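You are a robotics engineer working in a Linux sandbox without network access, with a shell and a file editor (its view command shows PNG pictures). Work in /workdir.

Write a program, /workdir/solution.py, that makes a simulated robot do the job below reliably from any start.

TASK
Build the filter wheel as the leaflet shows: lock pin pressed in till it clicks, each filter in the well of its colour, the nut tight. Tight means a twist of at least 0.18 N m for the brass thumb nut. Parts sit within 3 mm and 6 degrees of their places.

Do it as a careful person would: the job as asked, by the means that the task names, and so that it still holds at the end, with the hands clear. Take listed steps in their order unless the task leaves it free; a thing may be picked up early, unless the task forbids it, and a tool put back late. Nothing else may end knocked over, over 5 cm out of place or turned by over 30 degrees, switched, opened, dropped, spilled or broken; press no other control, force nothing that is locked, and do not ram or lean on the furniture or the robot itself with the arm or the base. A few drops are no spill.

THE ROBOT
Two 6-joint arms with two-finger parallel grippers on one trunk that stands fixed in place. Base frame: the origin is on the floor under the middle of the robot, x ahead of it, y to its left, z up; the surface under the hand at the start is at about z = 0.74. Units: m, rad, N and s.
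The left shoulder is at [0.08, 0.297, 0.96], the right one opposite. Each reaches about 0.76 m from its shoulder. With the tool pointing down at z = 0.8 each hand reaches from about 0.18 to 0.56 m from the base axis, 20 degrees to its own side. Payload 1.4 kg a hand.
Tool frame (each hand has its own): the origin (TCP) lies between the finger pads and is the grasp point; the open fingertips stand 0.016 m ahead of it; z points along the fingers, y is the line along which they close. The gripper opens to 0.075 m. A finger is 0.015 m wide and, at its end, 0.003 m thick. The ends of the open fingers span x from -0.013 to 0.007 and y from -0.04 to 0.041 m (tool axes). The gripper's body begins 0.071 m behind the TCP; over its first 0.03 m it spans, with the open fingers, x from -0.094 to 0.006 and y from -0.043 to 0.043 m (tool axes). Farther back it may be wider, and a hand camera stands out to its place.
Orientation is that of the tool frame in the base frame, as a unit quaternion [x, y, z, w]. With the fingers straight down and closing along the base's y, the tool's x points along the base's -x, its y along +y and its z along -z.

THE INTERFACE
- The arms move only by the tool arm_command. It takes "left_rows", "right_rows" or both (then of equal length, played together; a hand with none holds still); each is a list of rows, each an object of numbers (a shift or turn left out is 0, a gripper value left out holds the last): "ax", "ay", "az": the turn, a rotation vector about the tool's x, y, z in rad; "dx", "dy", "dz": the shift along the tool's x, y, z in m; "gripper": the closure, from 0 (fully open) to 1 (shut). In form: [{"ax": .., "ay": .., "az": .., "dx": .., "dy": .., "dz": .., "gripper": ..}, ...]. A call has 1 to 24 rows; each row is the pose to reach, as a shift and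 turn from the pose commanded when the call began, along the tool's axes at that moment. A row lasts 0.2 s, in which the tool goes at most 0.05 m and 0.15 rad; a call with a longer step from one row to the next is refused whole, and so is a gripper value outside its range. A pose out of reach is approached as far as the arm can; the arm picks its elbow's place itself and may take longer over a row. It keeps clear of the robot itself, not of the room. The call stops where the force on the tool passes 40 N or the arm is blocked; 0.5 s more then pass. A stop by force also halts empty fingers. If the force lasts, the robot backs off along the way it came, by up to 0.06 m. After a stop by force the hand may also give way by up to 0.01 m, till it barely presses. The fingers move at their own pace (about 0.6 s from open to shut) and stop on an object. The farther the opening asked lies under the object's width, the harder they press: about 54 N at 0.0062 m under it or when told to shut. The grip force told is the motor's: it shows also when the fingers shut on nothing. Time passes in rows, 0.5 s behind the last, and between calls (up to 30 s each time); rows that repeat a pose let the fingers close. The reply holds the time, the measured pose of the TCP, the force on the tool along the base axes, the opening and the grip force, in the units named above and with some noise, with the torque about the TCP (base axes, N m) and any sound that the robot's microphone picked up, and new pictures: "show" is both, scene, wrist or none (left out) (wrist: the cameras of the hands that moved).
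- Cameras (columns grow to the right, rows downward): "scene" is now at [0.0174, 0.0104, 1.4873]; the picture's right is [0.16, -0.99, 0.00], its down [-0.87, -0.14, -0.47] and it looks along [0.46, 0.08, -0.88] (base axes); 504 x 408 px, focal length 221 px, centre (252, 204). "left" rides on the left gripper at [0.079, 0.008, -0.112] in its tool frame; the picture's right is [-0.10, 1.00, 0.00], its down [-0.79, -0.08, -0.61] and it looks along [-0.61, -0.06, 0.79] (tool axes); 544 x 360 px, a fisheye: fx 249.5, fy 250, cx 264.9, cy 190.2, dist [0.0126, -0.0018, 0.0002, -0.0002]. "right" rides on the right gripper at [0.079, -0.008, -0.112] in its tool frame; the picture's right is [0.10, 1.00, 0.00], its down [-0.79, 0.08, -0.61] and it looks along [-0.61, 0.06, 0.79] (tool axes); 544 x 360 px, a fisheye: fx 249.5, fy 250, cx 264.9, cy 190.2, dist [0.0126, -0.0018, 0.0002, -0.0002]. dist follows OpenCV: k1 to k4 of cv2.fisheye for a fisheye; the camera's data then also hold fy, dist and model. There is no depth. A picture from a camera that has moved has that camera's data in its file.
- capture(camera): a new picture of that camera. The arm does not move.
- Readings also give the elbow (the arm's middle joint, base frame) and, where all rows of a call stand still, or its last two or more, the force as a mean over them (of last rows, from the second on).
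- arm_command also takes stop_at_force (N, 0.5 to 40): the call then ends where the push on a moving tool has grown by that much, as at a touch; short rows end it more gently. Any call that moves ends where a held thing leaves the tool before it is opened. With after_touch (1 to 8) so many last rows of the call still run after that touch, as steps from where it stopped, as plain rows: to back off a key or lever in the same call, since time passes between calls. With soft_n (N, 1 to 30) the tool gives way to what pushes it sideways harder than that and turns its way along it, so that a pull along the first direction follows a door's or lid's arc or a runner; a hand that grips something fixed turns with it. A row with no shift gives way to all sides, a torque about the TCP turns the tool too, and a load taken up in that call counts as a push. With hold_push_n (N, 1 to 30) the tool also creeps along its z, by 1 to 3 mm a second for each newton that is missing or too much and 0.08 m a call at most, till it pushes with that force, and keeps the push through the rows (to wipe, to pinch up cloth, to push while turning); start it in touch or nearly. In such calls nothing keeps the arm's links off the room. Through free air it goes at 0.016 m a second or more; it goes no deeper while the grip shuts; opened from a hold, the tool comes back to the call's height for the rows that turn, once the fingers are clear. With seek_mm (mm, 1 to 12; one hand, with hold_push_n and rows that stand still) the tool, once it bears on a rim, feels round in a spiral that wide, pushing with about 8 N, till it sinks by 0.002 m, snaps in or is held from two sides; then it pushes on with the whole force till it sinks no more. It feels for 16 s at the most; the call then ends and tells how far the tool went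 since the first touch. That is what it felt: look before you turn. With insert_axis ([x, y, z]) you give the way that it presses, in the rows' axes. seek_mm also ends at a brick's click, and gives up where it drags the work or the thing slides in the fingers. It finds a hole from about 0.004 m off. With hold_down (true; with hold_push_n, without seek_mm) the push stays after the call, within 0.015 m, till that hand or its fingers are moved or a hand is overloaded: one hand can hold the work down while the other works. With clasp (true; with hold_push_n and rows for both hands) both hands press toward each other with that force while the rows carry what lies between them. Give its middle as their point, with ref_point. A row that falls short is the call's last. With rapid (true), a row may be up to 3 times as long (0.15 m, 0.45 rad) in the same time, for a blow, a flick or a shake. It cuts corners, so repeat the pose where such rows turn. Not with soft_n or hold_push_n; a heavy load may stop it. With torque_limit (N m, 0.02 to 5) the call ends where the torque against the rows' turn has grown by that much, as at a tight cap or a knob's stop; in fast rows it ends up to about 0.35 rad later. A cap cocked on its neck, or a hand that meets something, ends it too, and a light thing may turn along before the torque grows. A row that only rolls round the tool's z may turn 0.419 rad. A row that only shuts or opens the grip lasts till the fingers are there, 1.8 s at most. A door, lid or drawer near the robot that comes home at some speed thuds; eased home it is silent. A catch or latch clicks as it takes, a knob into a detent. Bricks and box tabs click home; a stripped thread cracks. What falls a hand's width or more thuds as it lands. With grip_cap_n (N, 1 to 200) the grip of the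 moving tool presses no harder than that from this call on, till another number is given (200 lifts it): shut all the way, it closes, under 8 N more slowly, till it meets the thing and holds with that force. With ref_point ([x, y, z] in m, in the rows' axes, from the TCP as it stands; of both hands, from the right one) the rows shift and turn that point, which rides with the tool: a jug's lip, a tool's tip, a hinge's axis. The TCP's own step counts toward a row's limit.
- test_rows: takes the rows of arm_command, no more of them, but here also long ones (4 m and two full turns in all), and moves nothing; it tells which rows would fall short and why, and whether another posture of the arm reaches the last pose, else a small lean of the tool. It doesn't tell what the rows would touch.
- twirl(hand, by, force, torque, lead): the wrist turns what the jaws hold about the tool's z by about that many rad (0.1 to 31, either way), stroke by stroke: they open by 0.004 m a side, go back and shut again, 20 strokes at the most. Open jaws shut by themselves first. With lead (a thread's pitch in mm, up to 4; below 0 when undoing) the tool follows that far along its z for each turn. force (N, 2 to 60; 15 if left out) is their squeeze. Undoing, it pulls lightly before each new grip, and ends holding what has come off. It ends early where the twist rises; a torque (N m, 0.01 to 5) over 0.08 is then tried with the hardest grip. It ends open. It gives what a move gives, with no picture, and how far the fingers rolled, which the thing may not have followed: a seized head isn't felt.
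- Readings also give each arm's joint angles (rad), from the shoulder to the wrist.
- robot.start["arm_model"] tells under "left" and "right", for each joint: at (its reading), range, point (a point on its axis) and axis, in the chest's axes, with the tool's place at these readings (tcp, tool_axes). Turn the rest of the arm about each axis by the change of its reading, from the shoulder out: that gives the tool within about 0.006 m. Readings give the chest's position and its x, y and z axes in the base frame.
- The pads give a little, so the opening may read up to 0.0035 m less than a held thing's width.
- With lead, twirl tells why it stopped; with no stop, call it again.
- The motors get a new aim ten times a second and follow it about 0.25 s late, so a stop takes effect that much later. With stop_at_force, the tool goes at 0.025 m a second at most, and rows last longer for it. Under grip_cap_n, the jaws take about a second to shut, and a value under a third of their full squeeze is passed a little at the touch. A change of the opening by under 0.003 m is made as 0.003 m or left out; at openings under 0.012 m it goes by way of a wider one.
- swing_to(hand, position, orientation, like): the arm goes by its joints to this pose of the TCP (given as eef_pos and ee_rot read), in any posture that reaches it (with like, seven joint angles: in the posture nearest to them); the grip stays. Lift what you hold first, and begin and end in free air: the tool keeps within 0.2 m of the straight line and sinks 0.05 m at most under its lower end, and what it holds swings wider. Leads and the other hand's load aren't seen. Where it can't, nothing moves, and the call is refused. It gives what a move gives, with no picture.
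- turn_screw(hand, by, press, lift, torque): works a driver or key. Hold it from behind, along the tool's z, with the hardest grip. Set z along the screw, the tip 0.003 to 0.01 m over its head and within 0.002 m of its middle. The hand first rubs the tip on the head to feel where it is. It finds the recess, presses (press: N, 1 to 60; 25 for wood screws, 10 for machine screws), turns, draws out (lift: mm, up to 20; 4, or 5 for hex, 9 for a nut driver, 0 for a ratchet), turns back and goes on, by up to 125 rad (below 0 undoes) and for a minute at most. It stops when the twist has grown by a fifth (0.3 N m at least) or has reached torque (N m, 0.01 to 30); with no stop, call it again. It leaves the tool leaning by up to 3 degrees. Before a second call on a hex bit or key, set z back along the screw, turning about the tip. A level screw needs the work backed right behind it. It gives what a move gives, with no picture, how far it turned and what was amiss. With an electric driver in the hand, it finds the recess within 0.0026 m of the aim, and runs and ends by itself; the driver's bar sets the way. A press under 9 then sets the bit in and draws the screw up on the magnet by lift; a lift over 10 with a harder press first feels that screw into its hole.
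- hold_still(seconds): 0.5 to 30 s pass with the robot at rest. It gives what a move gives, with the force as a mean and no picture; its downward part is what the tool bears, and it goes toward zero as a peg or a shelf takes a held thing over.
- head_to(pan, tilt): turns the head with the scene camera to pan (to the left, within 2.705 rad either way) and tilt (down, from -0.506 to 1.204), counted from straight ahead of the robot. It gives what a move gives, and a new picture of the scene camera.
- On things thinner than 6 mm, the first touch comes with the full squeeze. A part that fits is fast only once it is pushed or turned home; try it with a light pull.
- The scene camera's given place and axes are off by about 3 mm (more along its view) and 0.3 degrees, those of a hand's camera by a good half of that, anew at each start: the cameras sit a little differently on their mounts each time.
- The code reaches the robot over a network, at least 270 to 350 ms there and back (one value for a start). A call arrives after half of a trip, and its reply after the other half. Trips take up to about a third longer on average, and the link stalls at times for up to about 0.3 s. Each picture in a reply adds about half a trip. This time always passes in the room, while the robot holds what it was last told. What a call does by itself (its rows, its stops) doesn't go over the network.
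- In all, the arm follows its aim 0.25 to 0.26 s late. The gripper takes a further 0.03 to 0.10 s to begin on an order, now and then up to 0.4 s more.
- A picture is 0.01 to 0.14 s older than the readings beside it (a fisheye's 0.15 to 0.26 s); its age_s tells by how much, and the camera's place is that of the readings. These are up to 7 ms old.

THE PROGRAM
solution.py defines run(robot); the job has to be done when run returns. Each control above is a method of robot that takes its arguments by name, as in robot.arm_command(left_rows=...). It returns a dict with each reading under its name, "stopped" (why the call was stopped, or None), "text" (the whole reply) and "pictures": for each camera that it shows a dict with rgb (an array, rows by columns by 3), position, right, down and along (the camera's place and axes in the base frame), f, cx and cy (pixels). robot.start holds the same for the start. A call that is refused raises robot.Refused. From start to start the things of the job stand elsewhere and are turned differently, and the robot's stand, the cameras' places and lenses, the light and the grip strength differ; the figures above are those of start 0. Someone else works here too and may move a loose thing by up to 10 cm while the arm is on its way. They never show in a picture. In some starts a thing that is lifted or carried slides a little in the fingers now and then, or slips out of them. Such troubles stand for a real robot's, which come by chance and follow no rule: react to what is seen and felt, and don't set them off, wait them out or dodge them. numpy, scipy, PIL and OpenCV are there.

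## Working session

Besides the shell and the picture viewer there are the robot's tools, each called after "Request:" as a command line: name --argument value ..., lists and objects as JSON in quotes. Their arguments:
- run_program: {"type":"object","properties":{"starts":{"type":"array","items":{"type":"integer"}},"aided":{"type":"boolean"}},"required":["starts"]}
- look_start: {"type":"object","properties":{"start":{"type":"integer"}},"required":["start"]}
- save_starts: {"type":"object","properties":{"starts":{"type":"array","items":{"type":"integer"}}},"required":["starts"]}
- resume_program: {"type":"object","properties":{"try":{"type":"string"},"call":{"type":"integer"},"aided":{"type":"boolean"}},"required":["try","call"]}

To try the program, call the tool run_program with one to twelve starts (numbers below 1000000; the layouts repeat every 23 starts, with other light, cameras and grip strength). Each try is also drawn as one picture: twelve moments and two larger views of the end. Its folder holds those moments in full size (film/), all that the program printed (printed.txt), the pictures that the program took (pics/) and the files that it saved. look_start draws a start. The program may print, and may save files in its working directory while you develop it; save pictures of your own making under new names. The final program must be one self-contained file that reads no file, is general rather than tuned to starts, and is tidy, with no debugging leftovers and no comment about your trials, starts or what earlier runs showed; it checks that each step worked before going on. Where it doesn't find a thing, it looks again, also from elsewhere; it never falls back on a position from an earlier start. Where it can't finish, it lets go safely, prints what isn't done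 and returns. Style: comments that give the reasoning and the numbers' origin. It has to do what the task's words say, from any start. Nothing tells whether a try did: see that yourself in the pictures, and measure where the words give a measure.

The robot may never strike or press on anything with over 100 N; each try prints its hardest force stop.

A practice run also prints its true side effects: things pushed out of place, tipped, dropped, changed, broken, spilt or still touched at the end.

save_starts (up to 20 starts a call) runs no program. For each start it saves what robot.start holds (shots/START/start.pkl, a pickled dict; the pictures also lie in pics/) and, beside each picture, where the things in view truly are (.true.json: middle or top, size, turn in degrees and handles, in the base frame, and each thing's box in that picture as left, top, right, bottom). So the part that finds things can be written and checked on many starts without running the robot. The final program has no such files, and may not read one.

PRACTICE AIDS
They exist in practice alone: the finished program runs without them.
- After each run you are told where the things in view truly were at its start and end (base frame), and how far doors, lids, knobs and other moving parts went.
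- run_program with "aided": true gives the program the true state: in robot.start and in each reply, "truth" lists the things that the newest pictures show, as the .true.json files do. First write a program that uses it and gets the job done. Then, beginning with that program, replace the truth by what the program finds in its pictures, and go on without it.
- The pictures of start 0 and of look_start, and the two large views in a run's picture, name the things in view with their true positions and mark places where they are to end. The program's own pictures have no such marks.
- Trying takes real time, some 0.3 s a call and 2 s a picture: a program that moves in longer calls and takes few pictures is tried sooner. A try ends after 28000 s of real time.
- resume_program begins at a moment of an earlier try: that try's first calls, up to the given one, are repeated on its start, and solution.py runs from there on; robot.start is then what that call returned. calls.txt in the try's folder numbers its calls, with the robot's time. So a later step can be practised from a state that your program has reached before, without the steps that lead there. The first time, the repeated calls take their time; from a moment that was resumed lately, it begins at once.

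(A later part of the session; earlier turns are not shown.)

Request:
run_program --starts '[125,126,127,138,145,164]'

```text
start 125: the program ran to its end; ended at 1613 s after 475 calls; force stops 0; side effects: none; picture: runs/079_start125/film.png
truly, at the start (base frame, m): filter viewer lamp middle [0.522, 0.041, 0.792], turned -91.0 degrees; opal diffuser middle [0.378, 0.137, 0.746], turned 154.0 degrees; brass collar middle [0.38, 0.269, 0.747], turned 44.0 degrees; filter turret middle [0.581, 0.297, 0.757], turned 166.0 degrees; red filter cell middle [0.612, -0.343, 0.748], turned -131.0 degrees; orange filter cell middle [0.456, -0.202, 0.748], turned -120.0 degrees; yellow filter cell middle [0.524, -0.33, 0.748], turned 110.0 degrees; green filter cell middle [0.512, -0.12, 0.748], turned 19.0 degrees; blue filter cell middle [0.637, -0.192, 0.748], turned -4.0 degrees; purple filter cell middle [0.394, -0.087, 0.748], turned -33.0 degrees; keeper ring middle [0.703, -0.306, 0.747], turned -160.0 degrees; thick washer middle [0.543, -0.195, 0.745], turned -38.0 degrees; brass thumb nut middle [0.453, -0.147, 0.747], turned 70.0 degrees; lock pin middle [0.552, 0.426, 0.747], turned -55.0 degrees; pin holder middle [0.425, 0.375, 0.75], turned -90.0 degrees
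truly, at the end (base frame, m): filter viewer lamp middle [0.522, 0.041, 0.792], turned -91.0 degrees; filter turret middle [0.522, 0.033, 0.809], turned -92.0 degrees; red filter cell middle [0.47, 0.045, 0.804], turned -92.0 degrees; orange filter cell middle [0.494, -0.002, 0.804], turned -100.0 degrees; yellow filter cell middle [0.546, -0.003, 0.804], turned 139.0 degrees; green filter cell middle [0.574, 0.042, 0.804], turned 19.0 degrees; blue filter cell middle [0.549, 0.087, 0.804], turned 25.0 degrees; purple filter cell middle [0.497, 0.089, 0.804], turned -14.0 degrees; keeper ring middle [0.522, 0.043, 0.819], turned -122.0 degrees; thick washer middle [0.522, 0.043, 0.832], turned -8.0 degrees; brass thumb nut middle [0.522, 0.043, 0.844], turned 93.0 degrees; lock pin middle [0.52, -0.045, 0.798], turned 149.0 degrees; pin holder middle [0.425, 0.375, 0.75], turned -90.0 degrees
The pin has clicked, under a push of 19 N.
Setback: the nut is not where it was
The nut is tight: the wrist reads 0.37 N m.
The filter wheel is built.

start 126: the program ran to its end; ended at 1736 s after 516 calls; force stops 1, the hardest at 40 N; side effects: none; picture: runs/079_start126/film.png
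truly, at the start (base frame, m): filter viewer lamp middle [0.523, -0.009, 0.792], turned 109.0 degrees; opal diffuser middle [0.358, 0.245, 0.746], turned -78.0 degrees; brass collar middle [0.337, 0.059, 0.747], turned 37.0 degrees; filter turret middle [0.509, 0.239, 0.757], turned 25.0 degrees; red filter cell middle [0.551, -0.25, 0.748], turned -138.0 degrees; orange filter cell middle [0.48, -0.227, 0.748], turned 149.0 degrees; yellow filter cell middle [0.348, -0.389, 0.748], turned -10.0 degrees; green filter cell middle [0.424, -0.334, 0.748], turned 126.0 degrees; blue filter cell middle [0.35, -0.314, 0.748], turned 88.0 degrees; purple filter cell middle [0.553, -0.313, 0.748], turned -18.0 degrees; keeper ring middle [0.346, -0.235, 0.747], turned -79.0 degrees; thick washer middle [0.391, -0.447, 0.745], turned -162.0 degrees; brass thumb nut middle [0.622, -0.297, 0.747], turned -15.0 degrees; lock pin middle [0.313, 0.303, 0.747], turned 43.0 degrees; pin holder middle [0.375, 0.325, 0.75], turned -90.0 degrees
truly, at the end (base frame, m): filter viewer lamp middle [0.523, -0.009, 0.792], turned 109.0 degrees; filter turret middle [0.52, -0.001, 0.809], turned 109.0 degrees; red filter cell middle [0.573, 0.006, 0.804], turned -119.0 degrees; orange filter cell middle [0.534, 0.041, 0.804], turned -171.0 degrees; yellow filter cell middle [0.484, 0.023, 0.804], turned 50.0 degrees; green filter cell middle [0.475, -0.028, 0.804], turned 57.0 degrees; blue filter cell middle [0.514, -0.062, 0.804], turned 7.0 degrees; purple filter cell middle [0.563, -0.044, 0.804], turned 13.0 degrees; keeper ring middle [0.524, -0.01, 0.819], turned 11.0 degrees; thick washer middle [0.523, -0.011, 0.832], turned -105.0 degrees; brass thumb nut middle [0.524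, -0.01, 0.844], turned 4.0 degrees; lock pin middle [0.495, 0.073, 0.798], turned 89.0 degrees; pin holder middle [0.375, 0.325, 0.75], turned -90.0 degrees
Setback: the pin is not where it was
Setback: stopped in row 5 (left hand): the force on the tool passed its limit at 40 N (the readings are from after the stop); the commanded pose is now the measured one
The pin has clicked, under a push of 24 N.
The nut is tight: the wrist reads 0.47 N m.
The filter wheel is built.

start 127: the program ran to its end; ended at 1716 s after 518 calls; force stops 0; side effects: none; picture: runs/079_start127/film.png
truly, at the start (base frame, m): filter viewer lamp middle [0.539, 0.179, 0.792], turned -7.0 degrees; opal diffuser middle [0.39, 0.37, 0.746], turned 72.0 degrees; brass collar middle [0.463, 0.566, 0.747], turned -101.0 degrees; filter turret middle [0.68, 0.463, 0.757], turned -11.0 degrees; red filter cell middle [0.478, -0.189, 0.748], turned 57.0 degrees; orange filter cell middle [0.625, -0.116, 0.748], turned 157.0 degrees; yellow filter cell middle [0.482, -0.3, 0.748], turned 25.0 degrees; green filter cell middle [0.419, -0.1, 0.748], turned 37.0 degrees; blue filter cell middle [0.557, -0.022, 0.748], turned 43.0 degrees; purple filter cell middle [0.674, -0.293, 0.748], turned 39.0 degrees; keeper ring middle [0.436, 0.006, 0.747], turned 103.0 degrees; thick washer middle [0.42, -0.173, 0.745], turned -4.0 degrees; brass thumb nut middle [0.539, -0.189, 0.747], turned -78.0 degrees; lock pin middle [0.39, 0.234, 0.747], turned 66.0 degrees; pin holder middle [0.425, 0.475, 0.75], turned -90.0 degrees
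truly, at the end (base frame, m): filter viewer lamp middle [0.539, 0.179, 0.792], turned -7.0 degrees; filter turret middle [0.547, 0.178, 0.809], turned -7.0 degrees; red filter cell middle [0.531, 0.127, 0.804], turned 87.0 degrees; orange filter cell middle [0.579, 0.148, 0.804], turned -164.0 degrees; yellow filter cell middle [0.584, 0.199, 0.804], turned 95.0 degrees; green filter cell middle [0.543, 0.231, 0.804], turned 76.0 degrees; blue filter cell middle [0.496, 0.21, 0.804], turned 62.0 degrees; purple filter cell middle [0.49, 0.159, 0.804], turned 87.0 degrees; keeper ring middle [0.537, 0.179, 0.819], turned 133.0 degrees; thick washer middle [0.537, 0.18, 0.832], turned 34.0 degrees; brass thumb nut middle [0.537, 0.179, 0.844], turned -38.0 degrees; lock pin middle [0.625, 0.169, 0.798], turned 127.0 degrees; pin holder middle [0.425, 0.475, 0.75], turned -90.0 degrees
Setback: the collar is not where it was
The pin has clicked, under a push of 24 N.
The nut is tight: the wrist reads 0.41 N m.
The filter wheel is built.

start 138: the program ran to its end; ended at 1330 s after 394 calls; force stops 0; side effects: none; picture: runs/079_start138/film.png
truly, at the start (base frame, m): filter viewer lamp middle [0.46, 0.138, 0.792], turned -90.0 degrees; opal diffuser middle [0.389, 0.555, 0.746], turned -51.0 degrees; brass collar middle [0.34, 0.252, 0.747], turned -180.0 degrees; filter turret middle [0.523, 0.385, 0.757], turned 8.0 degrees; red filter cell middle [0.479, -0.048, 0.748], turned 124.0 degrees; orange filter cell middle [0.39, -0.056, 0.748], turned -25.0 degrees; yellow filter cell middle [0.419, -0.004, 0.748], turned 89.0 degrees; green filter cell middle [0.626, -0.212, 0.748], turned -44.0 degrees; blue filter cell middle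 [0.333, -0.029, 0.748], turned 163.0 degrees; purple filter cell middle [0.326, 0.14, 0.748], turned 173.0 degrees; keeper ring middle [0.46, -0.148, 0.747], turned 44.0 degrees; thick washer middle [0.304, -0.123, 0.745], turned -109.0 degrees; lock pin middle [0.332, 0.202, 0.747], turned -86.0 degrees; pin holder middle [0.375, 0.475, 0.75], turned -90.0 degrees
truly, at the end (base frame, m): filter viewer lamp middle [0.46, 0.138, 0.792], turned -90.0 degrees; filter turret middle [0.46, 0.13, 0.809], turned -90.0 degrees; red filter cell middle [0.407, 0.14, 0.804], turned 134.0 degrees; orange filter cell middle [0.433, 0.095, 0.804], turned -5.0 degrees; yellow filter cell middle [0.485, 0.095, 0.804], turned 99.0 degrees; green filter cell middle [0.512, 0.14, 0.804], turned 16.0 degrees; blue filter cell middle [0.486, 0.185, 0.804], turned -78.0 degrees; purple filter cell middle [0.434, 0.185, 0.804], turned 172.0 degrees; keeper ring middle [0.46, 0.14, 0.819], turned 74.0 degrees; thick washer middle [0.46, 0.14, 0.832], turned -67.0 degrees; brass thumb nut middle [0.46, 0.14, 0.844], turned 117.0 degrees; pin holder middle [0.375, 0.475, 0.75], turned -90.0 degrees
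The pin has clicked, under a push of 19 N.
The nut is tight: the wrist reads 0.37 N m.
The filter wheel is built.

start 145: the program ran to its end; ended at 1393 s after 407 calls; force stops 0; side effects: none; picture: runs/079_start145/film.png
truly, at the start (base frame, m): filter viewer lamp middle [0.4, 0.24, 0.792], turned 179.0 degrees; opal diffuser middle [0.487, 0.378, 0.746], turned -113.0 degrees; brass collar middle [0.352, 0.368, 0.747], turned -18.0 degrees; filter turret middle [0.544, 0.54, 0.757], turned -171.0 degrees; red filter cell middle [0.432, 0.098, 0.748], turned 48.0 degrees; orange filter cell middle [0.594, 0.138, 0.748], turned 59.0 degrees; yellow filter cell middle [0.478, -0.132, 0.748], turned -26.0 degrees; green filter cell middle [0.377, -0.109, 0.748], turned 111.0 degrees; blue filter cell middle [0.496, 0.104, 0.748], turned 180.0 degrees; purple filter cell middle [0.55, 0.226, 0.748], turned 83.0 degrees; keeper ring middle [0.385, -0.012, 0.747], turned -110.0 degrees; thick washer middle [0.48, -0.031, 0.745], turned -83.0 degrees; brass thumb nut middle [0.53, -0.186, 0.747], turned -107.0 degrees; lock pin middle [0.299, 0.403, 0.747], turned -120.0 degrees; pin holder middle [0.375, 0.525, 0.75], turned -90.0 degrees
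truly, at the end (base frame, m): filter viewer lamp middle [0.4, 0.24, 0.792], turned 179.0 degrees; filter turret middle [0.391, 0.24, 0.809], turned 179.0 degrees; red filter cell middle [0.403, 0.293, 0.804], turned 79.0 degrees; orange filter cell middle [0.357, 0.267, 0.804], turned 119.0 degrees; yellow filter cell middle [0.356, 0.216, 0.804], turned 15.0 degrees; green filter cell middle [0.4, 0.188, 0.804], turned 141.0 degrees; blue filter cell middle [0.447, 0.213, 0.804], turned -71.0 degrees; purple filter cell middle [0.447, 0.265, 0.804], turned -166.0 degrees; keeper ring middle [0.402, 0.24, 0.819], turned -130.0 degrees; thick washer middle [0.402, 0.24, 0.832], turned -42.0 degrees; brass thumb nut middle [0.402, 0.24, 0.844], turned -66.0 degrees; lock pin middle [0.314, 0.242, 0.798], turned -81.0 degrees; pin holder middle [0.375, 0.525, 0.75], turned -90.0 degrees
The pin has clicked, under a push of 19 N.
The nut is tight: the wrist reads 0.43 N m.
The filter wheel is built.

start 164: the program ran to its end; ended at 1765 s after 486 calls; force stops 0; side effects: none; picture: runs/079_start164/film.png
truly, at the start (base frame, m): filter viewer lamp middle [0.529, 0.07, 0.792], turned -84.0 degrees; opal diffuser middle [0.462, 0.499, 0.746], turned -121.0 degrees; brass collar middle [0.421, 0.294, 0.747], turned 22.0 degrees; filter turret middle [0.581, 0.322, 0.757], turned 103.0 degrees; red filter cell middle [0.41, -0.203, 0.748], turned -71.0 degrees; orange filter cell middle [0.568, -0.266, 0.748], turned 70.0 degrees; yellow filter cell middle [0.396, -0.015, 0.748], turned 12.0 degrees; green filter cell middle [0.467, -0.371, 0.748], turned -11.0 degrees; blue filter cell middle [0.682, -0.007, 0.748], turned 61.0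 degrees; purple filter cell middle [0.533, -0.176, 0.748], turned 178.0 degrees; keeper ring middle [0.449, -0.104, 0.747], turned -89.0 degrees; thick washer middle [0.757, -0.158, 0.745], turned -62.0 degrees; brass thumb nut middle [0.675, -0.098, 0.747], turned -96.0 degrees; lock pin middle [0.383, 0.157, 0.747], turned -121.0 degrees; pin holder middle [0.425, 0.425, 0.75], turned -90.0 degrees
truly, at the end (base frame, m): filter viewer lamp middle [0.529, 0.069, 0.792], turned -84.0 degrees; filter turret middle [0.53, 0.061, 0.809], turned -84.0 degrees; red filter cell middle [0.477, 0.066, 0.804], turned -41.0 degrees; orange filter cell middle [0.508, 0.024, 0.804], turned 111.0 degrees; yellow filter cell middle [0.559, 0.03, 0.804], turned 23.0 degrees; green filter cell middle [0.58, 0.077, 0.804], turned 29.0 degrees; blue filter cell middle [0.549, 0.119, 0.804], turned 91.0 degrees; purple filter cell middle [0.498, 0.114, 0.804], turned -151.0 degrees; keeper ring middle [0.528, 0.072, 0.819], turned -69.0 degrees; thick washer middle [0.529, 0.071, 0.832], turned -32.0 degrees; brass thumb nut middle [0.529, 0.071, 0.844], turned -77.0 degrees; lock pin middle [0.538, -0.016, 0.798], turned 151.0 degrees; pin holder middle [0.425, 0.425, 0.75], turned -90.0 degrees
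The pin has clicked, under a push of 29 N.
Setback: the blue is not seen in its seat
The nut is tight: the wrist reads 0.37 N m.
The filter wheel is built.
```

```bash
cd /workdir && cmp solution.py runs/079_start125/solution.py && echo same; cat tmp/last.py; python tmp/last.py 074; cp tmp/a.png tmp/b.png; python tmp/last.py 079
```

```text
same
import sys,glob,cv2,numpy as np,re
ims=[]
for d in sorted(glob.glob('/workdir/runs/%s_start*'%sys.argv[1]),key=lambda d:int(d.split('start')[-1])):
    f=sorted([p for p in glob.glob(d+'/pics/*.png') if 'scene' not in p],key=lambda p:int(p.split('/')[-1].split('_')[0]))[-1]
    im=cv2.imread(f)[75:285,150:390]; im=cv2.resize(im,None,fx=1.6,fy=1.6,interpolation=cv2.INTER_CUBIC)
    cv2.putText(im,d.split('_')[-1]+' '+f.split('/')[-1],(4,14),0,.5,(0,255,255),1); ims.append(im)
while len(ims)%4: ims.append(0*ims[0])
cv2.imwrite('/workdir/tmp/a.png',np.vstack([np.hstack(ims[i:i+4]) for i in range(0,len(ims),4)]))
```

View /workdir/tmp/a.png

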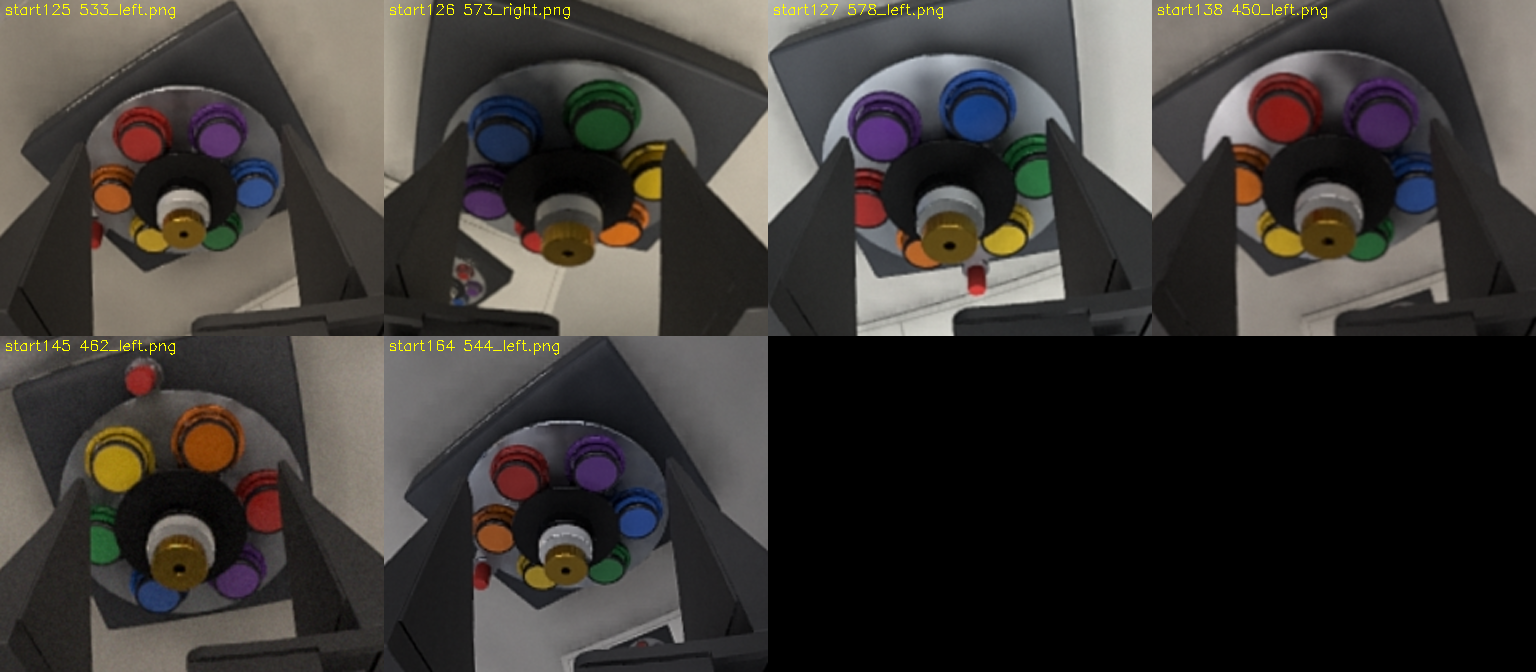

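View /workdir/tmp/b.png

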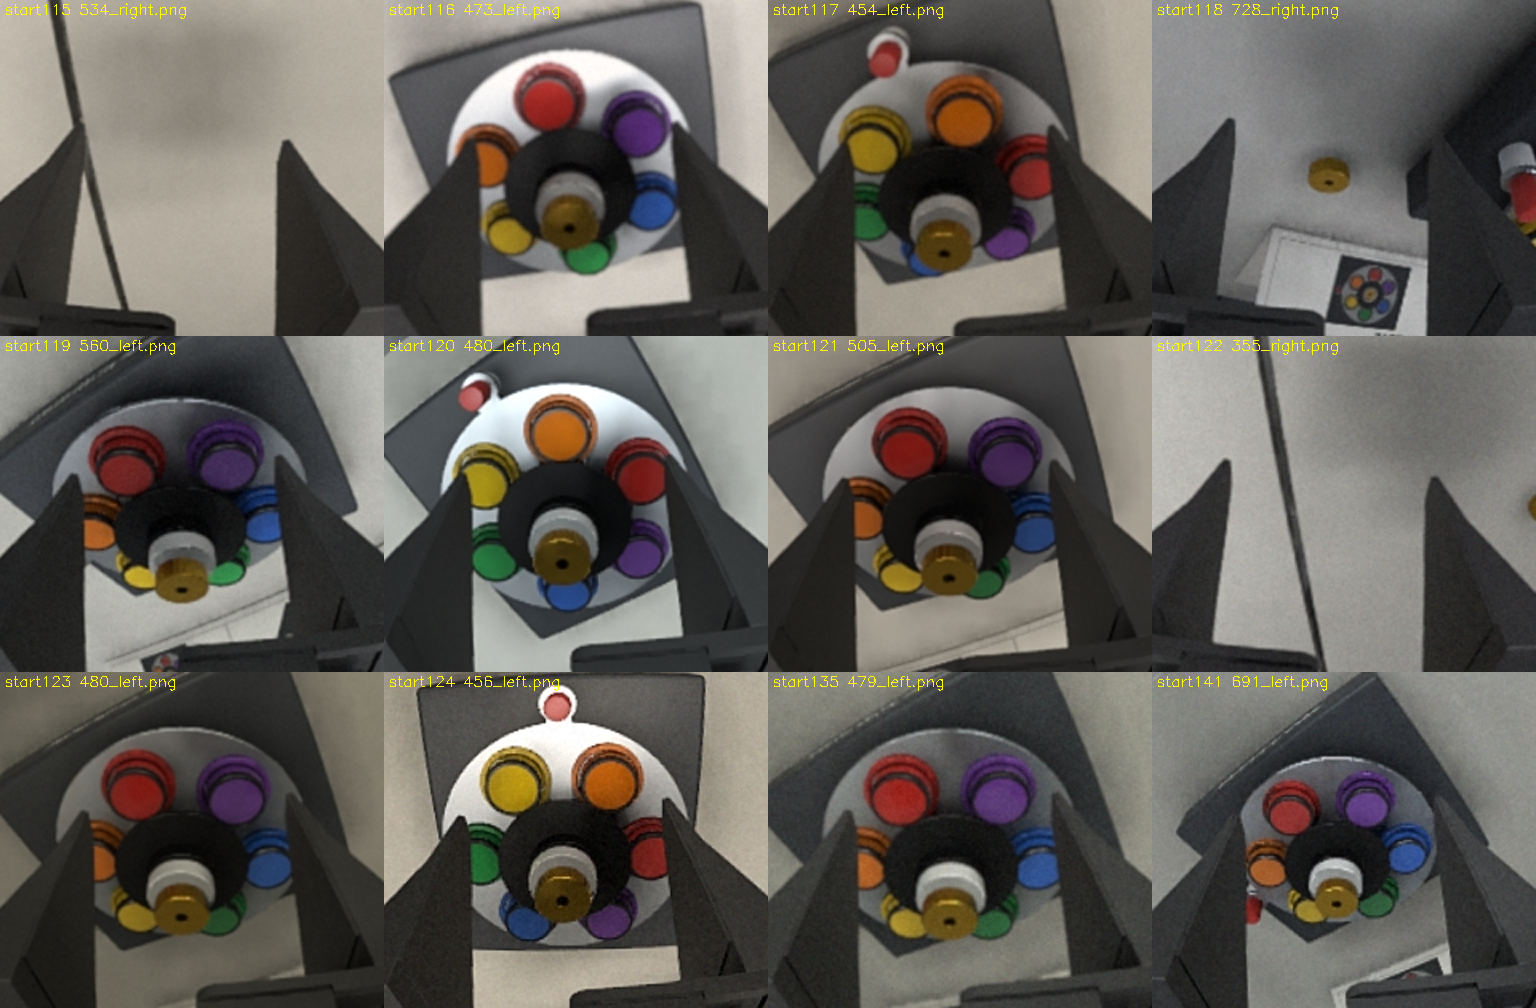

